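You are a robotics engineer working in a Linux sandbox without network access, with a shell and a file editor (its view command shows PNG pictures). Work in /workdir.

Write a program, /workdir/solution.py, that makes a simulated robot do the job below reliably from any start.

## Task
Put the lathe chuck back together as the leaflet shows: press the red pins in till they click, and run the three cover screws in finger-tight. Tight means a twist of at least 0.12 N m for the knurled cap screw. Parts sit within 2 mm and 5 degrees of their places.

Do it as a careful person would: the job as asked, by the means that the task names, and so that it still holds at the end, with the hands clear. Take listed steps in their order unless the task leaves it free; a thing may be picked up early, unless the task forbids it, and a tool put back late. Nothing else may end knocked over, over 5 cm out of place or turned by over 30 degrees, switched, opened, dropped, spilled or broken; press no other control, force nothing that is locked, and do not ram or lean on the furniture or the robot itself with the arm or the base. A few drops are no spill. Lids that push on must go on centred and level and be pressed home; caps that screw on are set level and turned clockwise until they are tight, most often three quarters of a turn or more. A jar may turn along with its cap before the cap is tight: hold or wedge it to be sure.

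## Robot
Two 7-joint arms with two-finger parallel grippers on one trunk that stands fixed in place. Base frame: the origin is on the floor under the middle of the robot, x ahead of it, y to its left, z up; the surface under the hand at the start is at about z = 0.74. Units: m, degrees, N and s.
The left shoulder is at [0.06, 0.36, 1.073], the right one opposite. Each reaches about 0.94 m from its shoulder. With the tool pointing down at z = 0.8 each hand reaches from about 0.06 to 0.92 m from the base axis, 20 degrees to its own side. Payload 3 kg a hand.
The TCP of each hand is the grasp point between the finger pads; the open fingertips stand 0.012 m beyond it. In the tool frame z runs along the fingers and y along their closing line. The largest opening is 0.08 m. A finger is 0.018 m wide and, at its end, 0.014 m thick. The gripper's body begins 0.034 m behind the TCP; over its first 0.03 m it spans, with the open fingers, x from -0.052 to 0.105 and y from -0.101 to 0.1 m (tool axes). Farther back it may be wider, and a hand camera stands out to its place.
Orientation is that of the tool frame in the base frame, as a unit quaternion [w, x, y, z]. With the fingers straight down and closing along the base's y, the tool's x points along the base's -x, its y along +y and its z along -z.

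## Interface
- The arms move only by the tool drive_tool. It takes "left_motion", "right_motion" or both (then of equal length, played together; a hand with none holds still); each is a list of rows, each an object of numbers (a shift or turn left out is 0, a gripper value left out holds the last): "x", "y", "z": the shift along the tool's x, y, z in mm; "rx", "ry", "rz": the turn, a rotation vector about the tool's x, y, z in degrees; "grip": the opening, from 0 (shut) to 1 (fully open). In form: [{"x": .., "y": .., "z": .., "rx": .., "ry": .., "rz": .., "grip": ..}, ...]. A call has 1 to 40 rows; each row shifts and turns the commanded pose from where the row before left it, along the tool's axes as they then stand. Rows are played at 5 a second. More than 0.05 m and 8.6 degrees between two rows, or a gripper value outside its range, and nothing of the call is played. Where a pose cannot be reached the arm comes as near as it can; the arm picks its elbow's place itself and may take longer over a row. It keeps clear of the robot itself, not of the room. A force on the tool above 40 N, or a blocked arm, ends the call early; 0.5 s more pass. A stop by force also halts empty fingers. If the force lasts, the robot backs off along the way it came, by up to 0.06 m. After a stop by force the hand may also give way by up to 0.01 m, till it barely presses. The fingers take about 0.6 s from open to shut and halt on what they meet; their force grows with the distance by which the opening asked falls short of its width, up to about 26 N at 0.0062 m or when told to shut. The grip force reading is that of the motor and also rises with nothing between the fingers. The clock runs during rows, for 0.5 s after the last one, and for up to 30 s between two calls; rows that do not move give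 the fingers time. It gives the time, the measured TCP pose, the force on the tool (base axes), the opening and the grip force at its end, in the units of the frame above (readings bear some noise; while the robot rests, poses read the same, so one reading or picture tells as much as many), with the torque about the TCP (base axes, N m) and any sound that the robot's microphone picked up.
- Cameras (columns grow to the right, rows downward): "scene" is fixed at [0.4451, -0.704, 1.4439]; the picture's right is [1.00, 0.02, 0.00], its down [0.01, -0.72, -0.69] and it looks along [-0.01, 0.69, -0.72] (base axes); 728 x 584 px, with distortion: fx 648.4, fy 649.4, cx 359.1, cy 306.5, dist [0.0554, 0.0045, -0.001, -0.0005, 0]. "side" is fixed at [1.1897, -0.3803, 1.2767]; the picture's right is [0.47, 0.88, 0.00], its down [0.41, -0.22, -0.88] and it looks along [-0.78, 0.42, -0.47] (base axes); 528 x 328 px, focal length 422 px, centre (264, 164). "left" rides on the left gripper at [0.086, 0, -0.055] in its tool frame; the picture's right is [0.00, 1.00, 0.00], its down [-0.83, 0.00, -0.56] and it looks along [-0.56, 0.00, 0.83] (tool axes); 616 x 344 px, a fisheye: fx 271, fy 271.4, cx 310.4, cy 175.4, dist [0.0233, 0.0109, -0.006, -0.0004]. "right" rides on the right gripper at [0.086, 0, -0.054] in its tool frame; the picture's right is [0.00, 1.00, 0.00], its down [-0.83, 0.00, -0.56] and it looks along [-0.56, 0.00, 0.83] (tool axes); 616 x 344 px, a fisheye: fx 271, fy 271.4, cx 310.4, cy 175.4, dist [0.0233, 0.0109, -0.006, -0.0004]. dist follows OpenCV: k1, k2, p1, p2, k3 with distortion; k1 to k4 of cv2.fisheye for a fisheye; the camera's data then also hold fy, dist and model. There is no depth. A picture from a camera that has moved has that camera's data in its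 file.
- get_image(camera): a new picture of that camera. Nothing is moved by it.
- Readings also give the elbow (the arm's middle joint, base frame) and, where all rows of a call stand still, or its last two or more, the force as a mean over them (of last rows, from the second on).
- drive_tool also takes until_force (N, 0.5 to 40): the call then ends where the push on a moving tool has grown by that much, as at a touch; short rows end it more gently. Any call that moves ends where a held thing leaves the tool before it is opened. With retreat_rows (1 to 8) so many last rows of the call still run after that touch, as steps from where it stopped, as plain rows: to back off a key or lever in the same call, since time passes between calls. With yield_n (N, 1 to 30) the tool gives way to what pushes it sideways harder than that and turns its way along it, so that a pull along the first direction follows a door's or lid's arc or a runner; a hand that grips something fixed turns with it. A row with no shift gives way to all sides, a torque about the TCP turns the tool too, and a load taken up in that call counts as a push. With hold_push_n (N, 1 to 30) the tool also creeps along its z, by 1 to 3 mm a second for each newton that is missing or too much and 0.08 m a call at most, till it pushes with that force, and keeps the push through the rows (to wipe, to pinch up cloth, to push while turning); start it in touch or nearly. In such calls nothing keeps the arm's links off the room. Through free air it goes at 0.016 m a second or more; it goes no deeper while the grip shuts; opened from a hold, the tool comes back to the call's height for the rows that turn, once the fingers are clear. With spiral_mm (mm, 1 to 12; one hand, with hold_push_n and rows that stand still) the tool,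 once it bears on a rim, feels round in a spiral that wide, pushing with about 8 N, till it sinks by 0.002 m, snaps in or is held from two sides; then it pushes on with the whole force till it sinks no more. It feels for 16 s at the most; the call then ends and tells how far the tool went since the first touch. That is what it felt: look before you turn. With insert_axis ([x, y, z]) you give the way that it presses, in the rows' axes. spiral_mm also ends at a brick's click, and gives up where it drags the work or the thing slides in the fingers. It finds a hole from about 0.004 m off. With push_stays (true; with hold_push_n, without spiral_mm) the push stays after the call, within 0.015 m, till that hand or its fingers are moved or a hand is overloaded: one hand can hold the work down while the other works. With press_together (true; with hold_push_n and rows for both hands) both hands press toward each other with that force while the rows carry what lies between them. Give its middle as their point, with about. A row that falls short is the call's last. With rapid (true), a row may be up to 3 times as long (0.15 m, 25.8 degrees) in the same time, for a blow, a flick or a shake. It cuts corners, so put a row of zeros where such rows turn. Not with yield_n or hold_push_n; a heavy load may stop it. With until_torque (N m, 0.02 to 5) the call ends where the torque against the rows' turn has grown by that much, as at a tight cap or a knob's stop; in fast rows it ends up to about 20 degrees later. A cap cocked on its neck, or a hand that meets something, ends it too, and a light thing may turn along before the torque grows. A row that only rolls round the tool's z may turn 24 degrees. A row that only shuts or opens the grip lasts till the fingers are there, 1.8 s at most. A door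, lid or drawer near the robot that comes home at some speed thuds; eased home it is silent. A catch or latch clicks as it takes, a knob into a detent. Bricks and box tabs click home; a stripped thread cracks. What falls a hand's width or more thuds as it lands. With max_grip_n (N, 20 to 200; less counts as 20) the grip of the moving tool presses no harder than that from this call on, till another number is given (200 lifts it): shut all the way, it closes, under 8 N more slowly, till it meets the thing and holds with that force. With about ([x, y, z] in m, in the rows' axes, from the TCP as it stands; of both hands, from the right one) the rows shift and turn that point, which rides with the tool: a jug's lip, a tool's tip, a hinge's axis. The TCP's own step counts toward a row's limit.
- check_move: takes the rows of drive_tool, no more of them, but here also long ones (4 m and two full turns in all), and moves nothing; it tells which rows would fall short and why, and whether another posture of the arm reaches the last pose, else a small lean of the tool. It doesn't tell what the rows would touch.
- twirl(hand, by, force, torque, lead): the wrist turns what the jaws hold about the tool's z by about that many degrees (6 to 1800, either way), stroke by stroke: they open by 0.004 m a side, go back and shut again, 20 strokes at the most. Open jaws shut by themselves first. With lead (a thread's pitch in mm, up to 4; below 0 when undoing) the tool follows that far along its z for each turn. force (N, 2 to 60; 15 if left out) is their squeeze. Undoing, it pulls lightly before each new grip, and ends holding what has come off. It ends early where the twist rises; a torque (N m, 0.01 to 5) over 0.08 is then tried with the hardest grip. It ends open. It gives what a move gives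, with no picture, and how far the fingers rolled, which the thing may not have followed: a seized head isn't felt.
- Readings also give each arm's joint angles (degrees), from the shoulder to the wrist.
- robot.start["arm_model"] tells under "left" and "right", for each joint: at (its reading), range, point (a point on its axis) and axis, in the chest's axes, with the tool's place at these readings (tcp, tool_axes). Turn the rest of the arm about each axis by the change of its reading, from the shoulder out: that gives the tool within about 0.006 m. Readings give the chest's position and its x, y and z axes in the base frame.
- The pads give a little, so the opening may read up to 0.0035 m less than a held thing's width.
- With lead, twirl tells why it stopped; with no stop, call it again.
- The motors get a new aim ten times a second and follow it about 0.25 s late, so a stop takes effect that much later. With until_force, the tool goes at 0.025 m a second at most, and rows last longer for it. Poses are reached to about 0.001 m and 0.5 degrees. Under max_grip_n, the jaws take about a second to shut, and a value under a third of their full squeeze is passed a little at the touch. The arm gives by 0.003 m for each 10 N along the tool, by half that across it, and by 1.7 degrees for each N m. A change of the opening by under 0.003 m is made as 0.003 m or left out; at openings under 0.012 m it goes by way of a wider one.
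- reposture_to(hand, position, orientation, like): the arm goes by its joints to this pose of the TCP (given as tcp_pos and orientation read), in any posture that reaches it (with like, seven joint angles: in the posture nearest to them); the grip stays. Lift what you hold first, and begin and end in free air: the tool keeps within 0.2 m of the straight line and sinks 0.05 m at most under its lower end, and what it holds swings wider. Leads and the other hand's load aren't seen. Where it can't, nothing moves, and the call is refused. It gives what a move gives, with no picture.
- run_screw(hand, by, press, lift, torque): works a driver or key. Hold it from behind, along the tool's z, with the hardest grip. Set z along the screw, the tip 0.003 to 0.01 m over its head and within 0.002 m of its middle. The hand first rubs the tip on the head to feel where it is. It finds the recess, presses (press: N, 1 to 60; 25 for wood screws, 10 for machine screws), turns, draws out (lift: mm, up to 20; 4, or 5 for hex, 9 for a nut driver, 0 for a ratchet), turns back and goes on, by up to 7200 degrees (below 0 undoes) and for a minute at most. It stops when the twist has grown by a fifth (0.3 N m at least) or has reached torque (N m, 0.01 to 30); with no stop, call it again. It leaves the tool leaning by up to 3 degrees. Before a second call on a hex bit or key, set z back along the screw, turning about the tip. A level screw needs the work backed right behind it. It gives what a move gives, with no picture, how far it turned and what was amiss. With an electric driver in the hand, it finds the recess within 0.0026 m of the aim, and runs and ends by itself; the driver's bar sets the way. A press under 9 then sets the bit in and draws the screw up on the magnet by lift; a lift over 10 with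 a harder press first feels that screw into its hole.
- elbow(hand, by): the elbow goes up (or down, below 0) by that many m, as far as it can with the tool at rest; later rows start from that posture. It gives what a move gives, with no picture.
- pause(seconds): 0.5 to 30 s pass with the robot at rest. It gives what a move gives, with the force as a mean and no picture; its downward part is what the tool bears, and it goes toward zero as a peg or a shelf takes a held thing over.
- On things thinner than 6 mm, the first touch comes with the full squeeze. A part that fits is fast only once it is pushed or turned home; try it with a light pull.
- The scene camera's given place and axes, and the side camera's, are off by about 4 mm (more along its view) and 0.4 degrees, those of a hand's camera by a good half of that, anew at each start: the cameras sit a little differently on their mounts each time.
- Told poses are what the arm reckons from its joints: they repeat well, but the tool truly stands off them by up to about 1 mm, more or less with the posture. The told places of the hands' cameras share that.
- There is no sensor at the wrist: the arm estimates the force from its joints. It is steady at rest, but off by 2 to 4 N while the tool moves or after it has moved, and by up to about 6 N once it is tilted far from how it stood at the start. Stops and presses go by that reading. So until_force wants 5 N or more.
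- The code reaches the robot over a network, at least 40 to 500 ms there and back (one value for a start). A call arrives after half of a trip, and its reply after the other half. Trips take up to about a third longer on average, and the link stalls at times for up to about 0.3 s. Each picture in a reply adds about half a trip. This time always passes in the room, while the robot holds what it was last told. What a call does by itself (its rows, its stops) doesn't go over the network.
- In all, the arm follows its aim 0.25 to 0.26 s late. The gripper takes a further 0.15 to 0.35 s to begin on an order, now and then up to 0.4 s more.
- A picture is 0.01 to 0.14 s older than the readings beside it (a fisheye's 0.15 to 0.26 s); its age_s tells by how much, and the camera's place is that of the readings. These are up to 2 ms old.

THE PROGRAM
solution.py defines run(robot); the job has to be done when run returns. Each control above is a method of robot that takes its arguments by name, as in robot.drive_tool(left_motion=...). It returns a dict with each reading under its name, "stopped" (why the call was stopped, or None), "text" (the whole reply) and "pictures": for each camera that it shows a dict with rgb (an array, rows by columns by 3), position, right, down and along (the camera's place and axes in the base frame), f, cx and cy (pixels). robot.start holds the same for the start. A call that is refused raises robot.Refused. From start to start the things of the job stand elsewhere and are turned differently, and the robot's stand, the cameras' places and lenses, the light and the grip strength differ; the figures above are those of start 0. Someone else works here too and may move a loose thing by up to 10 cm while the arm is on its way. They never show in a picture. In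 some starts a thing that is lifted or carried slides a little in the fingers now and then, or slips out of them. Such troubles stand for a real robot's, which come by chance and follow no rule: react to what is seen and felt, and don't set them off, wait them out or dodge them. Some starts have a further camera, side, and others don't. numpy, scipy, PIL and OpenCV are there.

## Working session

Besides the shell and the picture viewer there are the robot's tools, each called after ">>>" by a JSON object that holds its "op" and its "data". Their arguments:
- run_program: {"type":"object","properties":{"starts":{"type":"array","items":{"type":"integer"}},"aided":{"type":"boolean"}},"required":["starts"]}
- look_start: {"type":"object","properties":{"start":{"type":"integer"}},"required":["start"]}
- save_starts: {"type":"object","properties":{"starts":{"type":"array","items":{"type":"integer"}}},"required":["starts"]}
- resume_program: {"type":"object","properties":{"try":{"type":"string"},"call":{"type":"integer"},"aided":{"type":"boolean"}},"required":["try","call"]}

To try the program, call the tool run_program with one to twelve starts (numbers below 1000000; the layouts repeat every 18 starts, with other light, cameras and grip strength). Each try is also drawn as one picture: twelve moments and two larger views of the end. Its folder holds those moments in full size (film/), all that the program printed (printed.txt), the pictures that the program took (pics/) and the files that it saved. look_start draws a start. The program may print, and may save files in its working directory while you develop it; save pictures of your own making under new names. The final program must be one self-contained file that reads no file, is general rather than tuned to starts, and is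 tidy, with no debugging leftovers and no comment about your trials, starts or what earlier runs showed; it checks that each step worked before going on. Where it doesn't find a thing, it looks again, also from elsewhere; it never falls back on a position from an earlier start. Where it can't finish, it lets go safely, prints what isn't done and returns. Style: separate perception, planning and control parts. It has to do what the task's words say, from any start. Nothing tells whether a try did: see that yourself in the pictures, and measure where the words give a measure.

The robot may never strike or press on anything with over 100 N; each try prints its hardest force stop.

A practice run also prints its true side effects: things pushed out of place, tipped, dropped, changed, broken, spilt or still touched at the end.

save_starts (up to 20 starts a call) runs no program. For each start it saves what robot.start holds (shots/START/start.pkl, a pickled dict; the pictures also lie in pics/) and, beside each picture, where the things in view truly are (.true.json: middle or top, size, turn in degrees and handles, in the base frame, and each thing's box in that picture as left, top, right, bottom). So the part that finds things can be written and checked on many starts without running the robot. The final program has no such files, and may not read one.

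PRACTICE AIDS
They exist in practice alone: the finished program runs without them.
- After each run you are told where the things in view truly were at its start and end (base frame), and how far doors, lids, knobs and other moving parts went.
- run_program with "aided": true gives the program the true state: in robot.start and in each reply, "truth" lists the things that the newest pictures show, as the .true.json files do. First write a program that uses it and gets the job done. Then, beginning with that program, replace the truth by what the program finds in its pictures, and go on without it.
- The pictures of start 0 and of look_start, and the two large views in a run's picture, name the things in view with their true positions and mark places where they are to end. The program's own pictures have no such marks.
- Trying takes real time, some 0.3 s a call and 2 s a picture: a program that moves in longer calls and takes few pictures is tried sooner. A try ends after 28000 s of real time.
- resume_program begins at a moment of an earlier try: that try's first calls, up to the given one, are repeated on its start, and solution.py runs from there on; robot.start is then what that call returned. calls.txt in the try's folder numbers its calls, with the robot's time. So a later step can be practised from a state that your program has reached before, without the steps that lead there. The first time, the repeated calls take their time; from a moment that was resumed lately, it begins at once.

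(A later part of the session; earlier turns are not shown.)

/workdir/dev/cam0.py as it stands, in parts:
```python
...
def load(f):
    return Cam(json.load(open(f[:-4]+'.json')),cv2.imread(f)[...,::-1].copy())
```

```bash
cd /workdir && ls && ls dev && cat dev/lib1.py
```

```text
dev
pics
runs
shots
solution.py
start0
ba1.npy
ba1.py
cam0.py
e1.py
e10.py
e2.py
e3.py
e4.py
e5.py
e6.py
e7.py
e8.py
e9.py
lib0.py
lib1.py
m1.png
m2.png
me1.py
me2.py
montage.py
show.py
import numpy as np, cv2, pickle, time
from scipy.spatial.transform import Rotation as Rot
np.set_printoptions(precision=4,suppress=True,linewidth=200)
def quat2R(q): return Rot.from_quat([q[1],q[2],q[3],q[0]]).as_matrix()
def R2quat(R):
    q=Rot.from_matrix(R).as_quat(); return [float(q[3]),float(q[0]),float(q[1]),float(q[2])]
def rz(d): return Rot.from_euler('z',d,degrees=True).as_matrix()
def ry(d): return Rot.from_euler('y',d,degrees=True).as_matrix()
def rx(d): return Rot.from_euler('x',d,degrees=True).as_matrix()
def hd(d): return np.array([np.cos(np.radians(d)),np.sin(np.radians(d)),0])
Z=np.array([0,0,1.])
DOWN=np.diag([-1.,1,-1])
CAMP=np.array([0.086,0,-0.0545]); CAMR=np.array([[0,1,0],[-0.827,0,-0.562],[-0.562,0,0.827]]).T
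class Kin:
    def __init__(s,start,side):
        m=start['arm_model'][side]; c=np.array(start['chest position'])
        s.at=np.radians(m['at']); s.lim=np.radians(m['range']); s.pt=np.array(m['point'])+c; s.ax=np.array(m['axis']); s.ax/=np.linalg.norm(s.ax,axis=1)[:,None]
        s.p0=np.array(m['tcp'])+c; s.R0=np.array(m['tool_axes']).T
    def fk(s,q):
        R=np.eye(3); t=np.zeros(3); P=[];A=[]
        Rs=Rot.from_rotvec(s.ax*(q-s.at)[:,None]).as_matrix()
        for i in range(7):
            P.append(R@s.pt[i]+t); A.append(R@s.ax[i]); t=t+R@(s.pt[i]-Rs[i]@s.pt[i]); R=R@Rs[i]
        return R@s.p0+t,R@s.R0,np.array(P),np.array(A)
    def ik(s,p,R,q,pref=None,it=100):
        q=np.array(q,float)
        for k in range(it):
            p1,R1,P,A=s.fk(q); e=np.r_[p-p1,0.3*Rot.from_matrix(R@R1.T).as_rotvec()]
            J=np.vstack([np.cross(A,p1-P).T,0.3*A.T]); Ji=J.T@np.linalg.inv(J@J.T+1e-4*np.eye(6)); dq=Ji@e
            if pref is not None and k<it-10: dq+=(np.eye(7)-Ji@J)@((pref-q)*np.array([1,.2,1,.2,.5,.2,.1]))*0.3
            q=np.clip(q+dq*min(1,0.3/np.abs(dq).max()),s.lim[:,0]+0.05,s.lim[:,1]-0.05)
        return q,np.linalg.norm(e)
class Arm:
    def __init__(s,robot,side,st):
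        s.r=robot; s.side=side; s.st=st; s.cp=s.p; s.cR=s.R
        s.kin=Kin(pickle.loads(KIN) if 'arm_model' not in robot.start else robot.start,side)
    @property
    def p(s): return np.array(s.st['last'][s.side+'_tcp_pos'])
    @property
    def R(s): return quat2R(s.st['last'][s.side+'_orientation'])
    @property
    def q(s): return np.radians(s.st['last'][s.side+'_joint angles'])
    def rep(s,tag):
        o=s.st['last']; n=s.side
        extra=[l[:110] for l in o['text'].split('\n') if not l.startswith(('left_','right_','time','chest','left joints','right joints'))]
        print(tag,o[n+'_tcp_pos'],'F',o[n+'_force'],'T',o[n+'_ft_torque'],'w',o[n+'_width'],'g',o[n+'_grip_force'],'t',o['time'],extra or '')
    def drive(s,rows,**kw):
        o=s.r.drive_tool(**{s.side+'_motion':rows},**kw); s.st['last']=o
        if o['stopped'] or 'hold_push_n' in kw: s.cp,s.cR=s.p,s.R
        return o
    def go(s,p,R,step=0.04,turn=8.0,grip=None,fix=0,**kw):
        p=np.array(p,float); p0,R0=s.cp,s.cR; rv=Rot.from_matrix(R0.T@R).as_rotvec()
        n=max(1,int(np.ceil(max(np.linalg.norm(p-p0)/step,np.degrees(np.linalg.norm(rv))/turn)))); out=[]
        for i in range(n):
            Ri=R0@Rot.from_rotvec(rv*i/n).as_matrix(); d=Ri.T@(p-p0)/n*1000; w=np.degrees(rv)/n
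            r={k:float(v) for k,v in dict(x=d[0],y=d[1],z=d[2],rx=w[0],ry=w[1],rz=w[2]).items()}
            if grip is not None: r['grip']=grip
            out.append(r)
        s.cp,s.cR=p,R; o=s.drive(out+[{}],**kw)
        for _ in range(fix):
            if np.linalg.norm(s.p-p)<0.0004: break
            s.go(s.cp+0.7*(p-s.p),R)
        return o
    def grip(s,w,**kw): return s.drive([{'grip':w/0.08}],**kw)
    def jump(s,p,R):
        pref=np.radians([15,15,10,130,0,45,0])
        best=None
        for j7 in (-150,-60,30,100):
            q0=pref.copy(); q0[6]=np.radians(j7); q,e=s.kin.ik(np.array(p),R,q0,pref)
            c=e*1000+np.abs(q-pref)[:6].sum()
            if best is None or c<best[0]: best=c,q,e
        o=s.r.reposture_to(hand=s.side,position=[float(v) for v in p],orientation=R2quat(R),like=[float(v) for v in np.degrees(best[1])]); t0=s.st['last']['time']; s.st['last']=o
        s.cp,s.cR=np.array(p),R
        print('jump',s.side,np.round(np.degrees(best[1])),round(best[2],4),'got',o[s.side+'_joint angles'],'err',np.round((s.p-p)*1000,1),'dt',round(o['time']-t0,1),o['stopped'])
    def snap(s): return s.r.get_image(camera=s.side)
    def look(s,target,dist,yaw,pitch):
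        R=rz(yaw)@ry(pitch)@DOWN
        c=np.array(target)-dist*(R@CAMR[:,2])
        return c-R@CAMP,R
KIN=b'\x80\x04\x95\xed\x06\x00\x00\x00\x00\x00\x00}\x94(\x8c\tarm_model\x94}\x94(\x8c\x04left\x94}\x94(\x8c\x02at\x94]\x94(G@)ffffffG?\xfd\x99\x99\x99\x99\x99\x9aG@\x16\x8f\\(\xf5\xc2\x8fG@\\/\\(\xf5\xc2\x8fG\xbf\xca\xe1G\xae\x14z\xe1G@PZ\xe1G\xae\x14{G@2\x80\x00\x00\x00\x00\x00e\x8c\x05range\x94]\x94(]\x94(G\xc0d\x80\x00\x00\x00\x00\x00G@d\x80\x00\x00\x00\x00\x00e]\x94(G\xc0X\xc0\x00\x00\x00\x00\x00G@X\xc0\x00\x00\x00\x00\x00e]\x94(G\xc0d\x80\x00\x00\x00\x00\x00G@d\x80\x00\x00\x00\x00\x00e]\x94(G@\x18\x00\x00\x00\x00\x00\x00G@e\xc0\x00\x00\x00\x00\x00e]\x94(G\xc0d\x80\x00\x00\x00\x00\x00G@d\x80\x00\x00\x00\x00\x00e]\x94(G\xc0@\x80\x00\x00\x00\x00\x00G@f`\x00\x00\x00\x00\x00e]\x94(G\xc0j \x00\x00\x00\x00\x00G@]\xc0\x00\x00\x00\x00\x00ee\x8c\x05point\x94]\x94(]\x94(G?\xae\xb8Q\xeb\x85\x1e\xb8G?\xd7\n=p\xa3\xd7\nG\x00\x00\x00\x00\x00\x00\x00\x00e]\x94(G?\xae\xb8Q\xeb\x85\x1e\xb8G?\xd7\n=p\xa3\xd7\nG\x00\x00\x00\x00\x00\x00\x00\x00e]\x94(G?\xb1\xeb\x85\x1e\xb8Q\xecG?\xd6\xe61\xf8\xa0\x90.G?\xd46\x114\x04\xeaKe]\x94(G?\xc2\xf87\xb4\xa23\x9cG?\xd5<6\x114\x04\xeaG?\xd4\x0bx\x03F\xdc]e]\x94(G?\xe0c\xf1A [\xc0G?\xca\xfe\xc5m\\\xfa\xadG?\xcd<6\x114\x04\xeae]\x94(G?\xe0c\xf1A [\xc0G?\xca\xfe\xc5m\\\xfa\xadG?\xcd<6\x114\x04\xeae]\x94(G?\xe3\x0f\xf9rGE9G?\xc7o\xd2\x1f\xf2\xe4\x8fG?\xbf\x14\x12\x05\xbc\x01\xa3ee\x8c\x04axis\x94]\x94(]\x94(G\x00\x00\x00\x00\x00\x00\x00\x00G\x00\x00\x00\x00\x00\x00\x00\x00G\xbf\xf0\x00\x00\x00\x00\x00\x00e]\x94(G?\xcc%\xae\xe61\xf8\xa1G?\xef7K\xc6\xa7\xef\x9eG\x00\x00\x00\x00\x00\x00\x00\x00e]\x94(G\xbf\xa0 \xc4\x9b\xa5\xe3TG?}\x14\xe3\xbc\xd3Z\x86G\xbf\xef\xfb\xe7l\x8bC\x96e]\x94(G?\xd4"h\t\xd4\x95\x18G?\xee_\xd8\xad\xab\x9fVG\xbfj6\xe2\xeb\x1cC-e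]\x94(G\xbf\xeb\x9c\x0e\xbe\xdf\xa4@G?\xd2c\x1f\x8a\t\x02\xdeG?\xda\x9f\xbev\xc8\xb49e]\x94(G?\xd49X\x10bM\xd3G?\xee\\\x91\xd1N;\xcdG?*6\xe2\xeb\x1cC-e]\x94(G?\x1a6\xe2\xeb\x1cC-G\xbf*6\xe2\xeb\x1cC-G?\xf0\x00\x00\x00\x00\x00\x00ee\x8c\x06slides\x94]\x94(\x89\x89\x89\x89\x89\x89\x89e\x8c\x03tcp\x94]\x94(G?\xe3\x0f\xf9rGE9G?\xc7o\xd2\x1f\xf2\xe4\x8fG?\x95\xe9\xe1\xb0\x89\xa0\'e\x8c\ttool_axes\x94]\x94(]\x94(G\xbf\xf0\x00\x00\x00\x00\x00\x00G\xbfUL\x98_\x06\xf6\x94G?\x1a6\xe2\xeb\x1cC-e]\x94(G\xbfUL\x98_\x06\xf6\x94G?\xf0\x00\x00\x00\x00\x00\x00G?*6\xe2\xeb\x1cC-e]\x94(G\xbf\x1a6\xe2\xeb\x1cC-G?*6\xe2\xeb\x1cC-G\xbf\xf0\x00\x00\x00\x00\x00\x00eeu\x8c\x05right\x94}\x94(h\x05]\x94(G@"\xeb\x85\x1e\xb8Q\xecG\xc08\xab\x85\x1e\xb8Q\xecG@\x15\xb8Q\xeb\x85\x1e\xb8G@a\xfc\xcc\xcc\xcc\xcc\xcdG@\x04ffffffG@NTz\xe1G\xae\x14G@*.\x14z\xe1G\xaeeh\x07]\x94(]\x94(G\xc0d\x80\x00\x00\x00\x00\x00G@d\x80\x00\x00\x00\x00\x00e]\x94(G\xc0X\xc0\x00\x00\x00\x00\x00G@X\xc0\x00\x00\x00\x00\x00e]\x94(G\xc0d\x80\x00\x00\x00\x00\x00G@d\x80\x00\x00\x00\x00\x00e]\x94(G@\x18\x00\x00\x00\x00\x00\x00G@e\xc0\x00\x00\x00\x00\x00e]\x94(G\xc0d\x80\x00\x00\x00\x00\x00G@d\x80\x00\x00\x00\x00\x00e]\x94(G\xc0@\x80\x00\x00\x00\x00\x00G@f`\x00\x00\x00\x00\x00e]\x94(G\xc0j \x00\x00\x00\x00\x00G@]\xc0\x00\x00\x00\x00\x00eeh\x10]\x94(]\x94(G?\xae\xb8Q\xeb\x85\x1e\xb8G\xbf\xd7\n=p\xa3\xd7\nG\x00\x00\x00\x00\x00\x00\x00\x00e]\x94(G?\xae\xb8Q\xeb\x85\x1e\xb8G\xbf\xd7\n=p\xa3\xd7\nG\x00\x00\x00\x00\x00\x00\x00\x00e]\x94(G\xbf\xb1\xf2\x12\xd7s\x18\xfcG\xbf\xd8m\xc5\xd68\x86YG?\xd2_\xd8\xad\xab\x9fVe]\x94(G?b\x05\xbc\x01\xa3n/G\xbf\xd7&\x17\xc1\xbd\xa5\x12G?\xd4\x91\xd1N;\xcd6e]\x94(G?\xd7y\xa6\xb5\x0b\x0f(G\xbf\xd1w1\x8f\xc5\x04\x81G?\xcaJ\x8c\x15L\x98_e]\x94(G?\xd7y\xa6\xb5\x0b\x0f(G\xbf\xd1w1\x8f\xc5\x04\x81G?\xcaJ\x8c\x15L\x98_e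]\x94(G?\xdc\xf7e\xfd\x8a\xda\xbaG\xbf\xd0/\x83{J#:G?\xb97K\xc6\xa7\xef\x9eeeh\x19]\x94(]\x94(G\x00\x00\x00\x00\x00\x00\x00\x00G\x00\x00\x00\x00\x00\x00\x00\x00G?\xf0\x00\x00\x00\x00\x00\x00e]\x94(G\xbf\xc5\x07\xc8K]\xccdG?\xef\x90\x96\xbb\x98\xc7\xe3G\x00\x00\x00\x00\x00\x00\x00\x00e]\x94(G\xbf\xdaZ\xeec\x1f\x8a\tG\xbf\xb1\x8f\xc5\x04\x81o\x00G?\xed\x14\x12\x05\xbc\x01\xa3e]\x94(G\xbf\xcf\xcb\x92:)\xc7zG?\xee\xf87\xb4\xa23\x9cG\xbf\xa49X\x10bM\xd3e]\x94(G?\xeb-w1\x8f\xc5\x05G?\xc9X\x10bM\xd2\xf2G\xbf\xdfRT`\xaad\xc3e]\x94(G\xbf\xcd\x1bqu\x8e!\x96G?\xef)^\x9e\x1b\x08\x9aG\xbfF\xf0\x06\x8d\xb8\xba\xc7e]\x94(G?J6\xe2\xeb\x1cC-G\xbf@bM\xd2\xf1\xa9\xfcG\xbf\xf0\x00\x00\x00\x00\x00\x00eeh"]\x94(\x89\x89\x89\x89\x89\x89\x89eh$]\x94(G?\xdc\xf7e\xfd\x8a\xda\xbaG\xbf\xd01&\xe9x\xd4\xfeG\xbfX\x93t\xbcj~\xfaeh&]\x94(]\x94(G\xbf\xf0\x00\x00\x00\x00\x00\x00G\xbfPbM\xd2\xf1\xa9\xfcG\xbfJ6\xe2\xeb\x1cC-e]\x94(G\xbfPbM\xd2\xf1\xa9\xfcG?\xf0\x00\x00\x00\x00\x00\x00G\xbf@bM\xd2\xf1\xa9\xfce]\x94(G?J6\xe2\xeb\x1cC-G\xbf@bM\xd2\xf1\xa9\xfcG\xbf\xf0\x00\x00\x00\x00\x00\x00eeuu\x8c\x0echest position\x94]\x94(G\xbf*6\xe2\xeb\x1cC-G\xbf*6\xe2\xeb\x1cC-G?\xf1+\x02\x0cI\xba^eu.'
```

View /workdir/dev/m1.png

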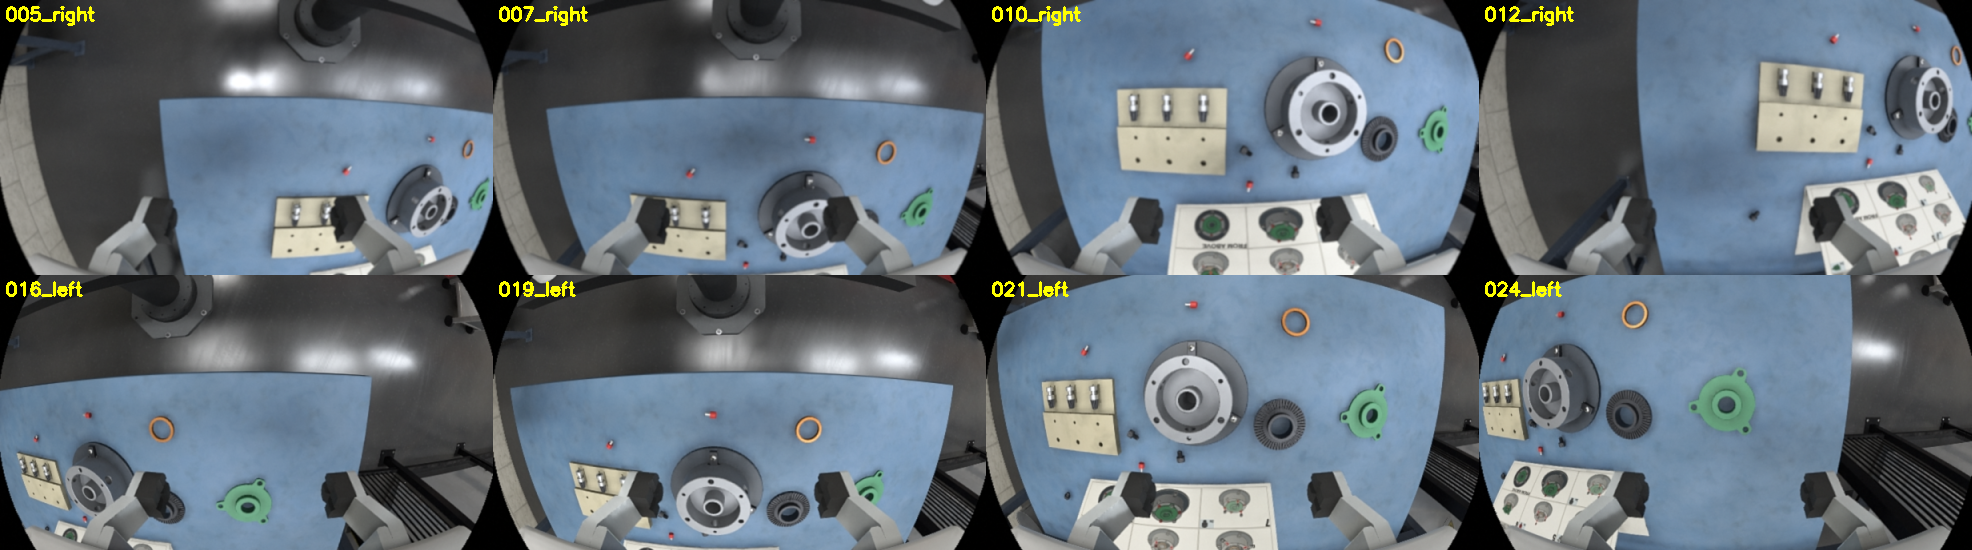

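```bash
cd /workdir && cat dev/cam0.py dev/montage.py dev/show.py dev/e5.py dev/e6.py dev/e9.py; ls runs runs/*/ | head -60
```

```text
import numpy as np, cv2, json
from scipy.spatial.transform import Rotation as Rot
class Cam:
    def __init__(s,d,rgb=None):
        s.p=np.array(d['position'],float); R=np.array([d['right'],d['down'],d['along']],float).T
        u,_,vt=np.linalg.svd(R); s.R=u@vt
        s.fx=d['f']; s.fy=d.get('fy',d['f']); s.cx=d['cx']; s.cy=d['cy']; s.k=np.array(d.get('dist',[0]*5),float); s.model=d.get('model','pin'); s.rgb=rgb if rgb is not None else d.get('rgb')
    def moved(s,dp,dr):
        import copy; c=copy.copy(s); c.p=s.p+s.R@dp; c.R=s.R@Rot.from_rotvec(dr).as_matrix(); return c
    def proj(s,P):
        Q=(np.asarray(P,float)-s.p)@s.R; x,y,z=Q[...,0],Q[...,1],Q[...,2]
        if s.model=='fisheye':
            r=np.hypot(x,y)+1e-12; t=np.arctan2(r,z); t2=t*t; k=s.k
            g=t*(1+t2*(k[0]+t2*(k[1]+t2*(k[2]+t2*k[3]))))/r; a,b=x*g,y*g
        else:
            a,b=x/z,y/z; r2=a*a+b*b; k=s.k; g=1+r2*(k[0]+r2*(k[1]+r2*k[4]))
            a,b=a*g+2*k[2]*a*b+k[3]*(r2+2*a*a), b*g+k[2]*(r2+2*b*b)+2*k[3]*a*b
        return np.stack([s.fx*a+s.cx,s.fy*b+s.cy],-1)
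    def ray(s,uv):
        uv=np.asarray(uv,float); a=(uv[...,0]-s.cx)/s.fx; b=(uv[...,1]-s.cy)/s.fy; k=s.k
        td=np.hypot(a,b)+1e-12; t=td.copy()
        for _ in range(8):
            t2=t*t; t=td/(1+t2*(k[0]+t2*(k[1]+t2*(k[2]+t2*k[3]))))
        d=np.stack([a/td*np.sin(t),b/td*np.sin(t),np.cos(t)],-1)
        return d@s.R.T
    def onz(s,uv,z):
        d=s.ray(uv); return s.p+d*((z-s.p[2])/d[...,2])[...,None]
    def plane(s,o,ex,ey,half,res):
        n=int(round(2*half/res)); g=(np.arange(n)-(n-1)/2)*res
        P=np.asarray(o)+g[None,:,None]*np.asarray(ex)+g[:,None,None]*np.asarray(ey)
        uv=s.proj(P).astype(np.float32); return cv2.remap(s.rgb,uv[...,0],uv[...,1],cv2.INTER_CUBIC)
def load(f):
    return Cam(json.load(open(f[:-4]+'.json')),cv2.imread(f)[...,::-1].copy())
import sys,cv2,numpy as np
def montage(files,cols,scale=1.0,out='dev/m.png',labels=None):
    ims=[cv2.imread(f) if isinstance(f,str) else f for f in files]
    ims=[cv2.resize(i,None,fx=scale,fy=scale,interpolation=cv2.INTER_AREA if scale<1 else cv2.INTER_CUBIC) for i in ims]
    h=max(i.shape[0] for i in ims); w=max(i.shape[1] for i in ims)
    rows=(len(ims)+cols-1)//cols
    M=np.zeros((rows*h,cols*w,3),np.uint8)
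    for k,i in enumerate(ims):
        r,c=divmod(k,cols); M[r*h:r*h+i.shape[0],c*w:c*w+i.shape[1]]=i
        if labels: cv2.putText(M,str(labels[k]),(c*w+5,r*h+20),0,0.6,(0,255,255),2)
    cv2.imwrite(out,M)
import sys,glob; sys.path.insert(0,'/workdir/dev')
from montage import *
def show(run,sel=None,crop=(60,344,130,490),cols=5,scale=1.08,gamma=0.75,out='/workdir/dev/m1.png'):
    d=glob.glob(f'/workdir/runs/{run:03d}_*')[0]
    f=[x for x in sorted(glob.glob(d+'/pics/*.png')) if not x.split('/')[-1].startswith('000')]
    if isinstance(sel,slice): f=f[sel]
    elif sel is not None: f=[x for x in f if int(x.split('/')[-1].split('_')[0]) in sel]
    ims=[(255*(cv2.imread(x)[crop[0]:crop[1],crop[2]:crop[3]]/255.)**gamma).astype(np.uint8) for x in f]
    montage(ims,cols,scale,out,[x.split('/')[-1][:-4] for x in f])
C=np.array([0.5201,0.1006,0.809])
def disc(L,G,zover,zseat):
    L.go(G+[0,0,0.1],DOWN,grip=1.0); L.go(G+[0,0,0.02],DOWN,fix=1); L.go(G,DOWN,step=0.01); L.grip(0)
    L.go(G+[0,0,0.085],DOWN,step=0.02); L.go([C[0],C[1],zover],DOWN,step=0.02,fix=2)
    L.go([C[0],C[1],zseat-0.004],DOWN,step=0.004,until_force=8); L.rep('seat'); L.grip(0.06); L.go([C[0],C[1],0.86],DOWN,step=0.02)
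def pinion(A,P,bore,flip):
    u=hd(13); R=rz(13+(180 if flip else 0))@DOWN
    G=np.array(P)+[0,0,0.008]-u*(0.023-0.006)
    A.jump(G+[0,0,0.12],R)
    A.go(G+[0,0,0.02],R,grip=0.4,fix=2); A.go(G,R,step=0.01,until_force=8); A.grip(0); A.rep('shut')
    A.go(G+[0,0,0.1],R,step=0.015); A.rep('lift'); A.snap()
    u=-hd(bore); R=rz(0 if flip else (bore+360)%360-180)@DOWN
    B=C-u*0.069+[0,0,-0.015+0.008]
    if flip: A.jump(B-u*0.045+[0,0,0.12],R)
    A.go(B-u*0.045+[0,0,0.08],R); A.go(B-u*0.045,R,fix=2); A.rep('before'); A.snap()
    A.go(B-u*0.0105,R,step=0.002,until_force=10); A.rep('in %.4f'%((A.p-B)@u)); A.snap()
    A.grip(0.03); A.go(B-u*0.032-Z*0.003,R,step=0.01); A.grip(0); A.snap()
    A.go(B-u*0.005-Z*0.003,R,step=0.002,until_force=12); A.rep('push %.4f'%((A.p-B)@u))
    A.go(B-u*0.03,R,step=0.01); A.snap(); A.go(B-u*0.03+Z*0.1,R)
def run(robot):
    st={'last':robot.start}; L=Arm(robot,'left',st); Rr=Arm(robot,'right',st)
    Rr.go([0.40,-0.30,1.0],DOWN)
    disc(L,np.array([0.609,0.278,0.767]),0.845,0.800)
    disc(L,np.array([0.364,0.267,0.7535]),0.828,0.811)
    L.go([0.45,0.45,1.05],DOWN)
    pinion(Rr,[0.370,-0.135,0.761],-120,False)
    pinion(Rr,[0.384,-0.198,0.761],120,False)
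    pinion(Rr,[0.399,-0.262,0.761],0,True)
    p,R=Rr.look(C,0.15,30,20); Rr.go(p,R,grip=1.0); Rr.snap()
    Rr.go([0.45,-0.2,1.0],DOWN)
def handover(H,Rv,P,ang,head,rad,shank):
    # P: middle of the part, ang: shank direction
    u=hd(ang); R=rz(ang+180)@DOWN
    neck=np.array(P)+u*(head-(head+shank)/2)
    G=neck+u*0.0108; G[2]=0.7532
    H.jump(G+Z*0.12,R); H.go(G+Z*0.02,R,grip=0.35,fix=2); H.snap(); H.go(G,R,step=0.005,until_force=8); H.rep('down'); H.grip(0); H.rep('shut'); H.snap()
    H.go(G+Z*0.12,R,step=0.02); H.snap()
    off=np.array([-0.0108,0,0.7532-P[2]])
    N=np.array([0.45,-0.10,0.92])
    RH=rx(45)@rz(90)@DOWN
    H.jump(N-RH@off,RH); H.go(N-RH@off,RH,fix=2); H.rep('holder'); H.snap()
    zr=RH[:,0]; yr=-RH[:,2]; xr=np.cross(yr,zr)
    if xr[0]>0: xr,yr=-xr,-yr
    RR=np.stack([xr,yr,zr],1)
    T=N-zr*0.0135
    Rv.grip(2*rad+0.008)
    Rv.jump(T-zr*0.08,RR); Rv.go(T-zr*0.03,RR,fix=2); Rv.snap(); H.snap()
    Rv.go(T,RR,step=0.005,until_force=8); Rv.rep('recv'); print('err',RR.T@(Rv.p-T)*1000); Rv.snap(); H.snap(); H.r.get_image(camera='side')
    Rv.grip(0); Rv.rep('recv shut'); H.rep('holder'); H.grip(0.03); Rv.rep('after'); Rv.go(T-zr*0.04,RR,step=0.01); Rv.snap(); H.snap()
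    H.jump([0.45,-0.35,1.0],DOWN)
def run(robot):
    st={'last':robot.start}; L=Arm(robot,'left',st); Rr=Arm(robot,'right',st)
    Rr.go([0.40,-0.30,1.0],DOWN)
    disc(L,np.array([0.609,0.278,0.767]),0.845,0.800)
    disc(L,np.array([0.364,0.267,0.7535]),0.828,0.811)
    L.go([0.45,0.45,1.05],DOWN)
    pinion(Rr,[0.370,-0.135,0.761],-120,False)
    pinion(Rr,[0.384,-0.198,0.761],120,False)
    pinion(Rr,[0.399,-0.262,0.761],0,True)
    Rr.go([0.45,-0.2,1.0],DOWN)
    print('=====')
    handover(Rr,L,[0.5712,-0.2925,0.7463],-95,0.011,0.00625,0.010)
    Hh=C+hd(120)*0.06
    L.jump(Hh+Z*0.08,DOWN); L.go(Hh+Z*0.027,DOWN,fix=3); L.snap()
    L.go(Hh+Z*0.010,DOWN,step=0.002,until_force=6); L.rep('pin'); L.snap()
    L.drive([{}]*5,hold_push_n=10,spiral_mm=3); L.rep('spiral'); L.snap()
    L.grip(0.025); L.go(Hh+Z*0.04,DOWN,step=0.01); L.grip(0); L.snap()
    for f in (8,15,25,35):
        L.go(Hh+Z*0.012,DOWN,step=0.002,until_force=f); L.rep('press %d'%f)
    L.go(Hh+Z*0.06,DOWN,step=0.01); L.snap()
    G=np.array([0.569,0.494,0.7635]); R=rz(0)@DOWN
    L.go(G+Z*0.13,DOWN,grip=1.0); L.go(G+Z*0.02,R,fix=1); L.go(G,R,step=0.01); L.grip(0); L.rep('cover'); L.snap()
    L.go(G+Z*0.11,R,step=0.02); R=rz(14.3)@DOWN; L.go([C[0],C[1],0.86],R,step=0.02,fix=2); L.snap()
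    L.go([C[0],C[1],0.825],R,step=0.003,until_force=8); L.rep('cover down'); L.snap(); L.grip(0.07); L.go([C[0],C[1],0.90],R); L.snap()
    L.go([0.45,0.45,1.05],DOWN)
def run(robot):
    st={'last':robot.start}; L=Arm(robot,'left',st); Rr=Arm(robot,'right',st)
    def roll(n,d,z=0,say=True,**kw):
        o=L.r.drive_tool(left_motion=[{'rz':float(d),'z':float(z)}]*n,**kw); st['last']=o
        return o
    def back():
        j=st['last']['left_joint angles'][6]
        n=max(1,int(np.ceil(abs(40-j)/24))); roll(n,-(40-j)/n)
    def trial(tag,d,n):
        out=[]
        for t in (0.1,0.15,0.2,0.25,0.3,0.35,0.4,0.5):
            L.grip(0.023); back()
            if tag=='tight': L.grip(0)
            o=roll(n,d,until_torque=t); out.append((t,(o['stopped'] or '-')[11:17],o['left_ft_torque'][2],'crack' in o['text']))
        print(tag,d,out)
    trial('tight',6,12); trial('tight',20,6); trial('free',6,12); trial('free',20,10)
runs:
002_start0
003_start0
004_start0
005_start0
006_start0
007_start0
008_start0
009_start0
010_start0
012_start11
012_start16
012_start5
012_start6
012_start7
012_start9

runs/002_start0/:
calls.txt
film
film.png
pics
printed.txt
solution.py

runs/003_start0/:
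calls.txt
film
film.png
pics
printed.txt
solution.py

runs/004_start0/:
calls.txt
film
film.png
pics
printed.txt
solution.py

runs/005_start0/:
calls.txt
film
film.png
pics
printed.txt
solution.py

runs/006_start0/:
calls.txt
film
film.png
pics
printed.txt
solution.py

runs/007_start0/:
calls.txt
film
```

```bash
cd /workdir && cat > dev/lay.py <<'E'
import json,glob,sys,numpy as np
def truth(s):
    d={}
    for f in glob.glob(f'/workdir/shots/{s}/**/*.true.json',recursive=True):
        j=json.load(open(f))
        for t in (j if isinstance(j,list) else j.get('things',j)):
            d[t['name']]=t
    return d
if __name__=='__main__':
    print(open(glob.glob('/workdir/shots/0/**/*scene*.true.json',recursive=True)[0]).read()[:1500])
E
python dev/lay.py; ls shots/0 shots/0/*; cat runs/012_start6/pics/010_right.json
```

```text
{"time_s": 0.0, "things": [{"name": "scroll gear", "centre": [0.609, 0.278, 0.752], "size": [0.099, 0.099, 0.024], "yaw": 50.0, "tilt": 0, "foot_top_z": [0.74, 0.764], "box": [448, 165, 491, 202]}, {"name": "thrust ring", "centre": [0.364, 0.267, 0.744], "size": [0.052, 0.052, 0.008], "yaw": 50.0, "tilt": 0, "foot_top_z": [0.74, 0.748], "box": [313, 175, 342, 196]}, {"name": "back cover", "centre": [0.561, 0.497, 0.75], "size": [0.126, 0.121, 0.02], "yaw": -104.0, "tilt": 0, "foot_top_z": [0.74, 0.76], "box": [440, 104, 460, 139]}, {"name": "pinion", "centre": [0.37, -0.135, 0.761], "size": [0.018, 0.018, 0.046], "yaw": -77.0, "tilt": 90, "foot_top_z": [0.752, 0.77], "box": [297, 346, 332, 362]}, {"name": "pinion", "centre": [0.384, -0.198, 0.761], "size": [0.018, 0.018, 0.046], "yaw": -77.0, "tilt": 90, "foot_top_z": [0.752, 0.77], "box": [304, 383, 342, 400]}, {"name": "pinion", "centre": [0.399, -0.262, 0.761], "size": [0.018, 0.018, 0.046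], "yaw": -77.0, "tilt": 90, "foot_top_z": [0.752, 0.77], "box": [312, 425, 352, 443]}, {"name": "retaining pin", "centre": [0.571, -0.294, 0.746], "size": [0.013, 0.013, 0.021], "yaw": -95.0, "tilt": 90, "foot_top_z": [0.74, 0.753], "box": [468, 455, 479, 475]}, {"name": "knurled cap screw", "centre": [0.669, 0.166, 0.748], "size": [0.016, 0.016, 0.023], "yaw": 59.0, "tilt": 90, "foot_top_z": [0.74, 0.756], "box": [498, 217, 510, 230]}, {"name": "retaining pin", "centre": [0.684, -0.002, 0.746], "size": [0.013, 0.013, 0.021], "yaw": -132
shots/0/start.pkl

shots/0:
pics
start.pkl

shots/0/pics:
000_left.json
000_left.png
000_left.true.json
000_right.json
000_right.png
000_right.true.json
000_scene.json
000_scene.png
000_scene.true.json
000_side.json
000_side.png
000_side.true.json
{"position": [0.58, -0.099, 1.1289], "right": [0.0007, 1.0, 0.0025], "down": [0.9689, -0.0013, 0.2472], "along": [0.2472, 0.0023, -0.9689], "f": 271.0, "cx": 310.4, "cy": 175.4, "fy": 271.4, "dist": [0.0233, 0.0109, -0.006, -0.0004], "model": "fisheye", "age_s": 0.166}
```

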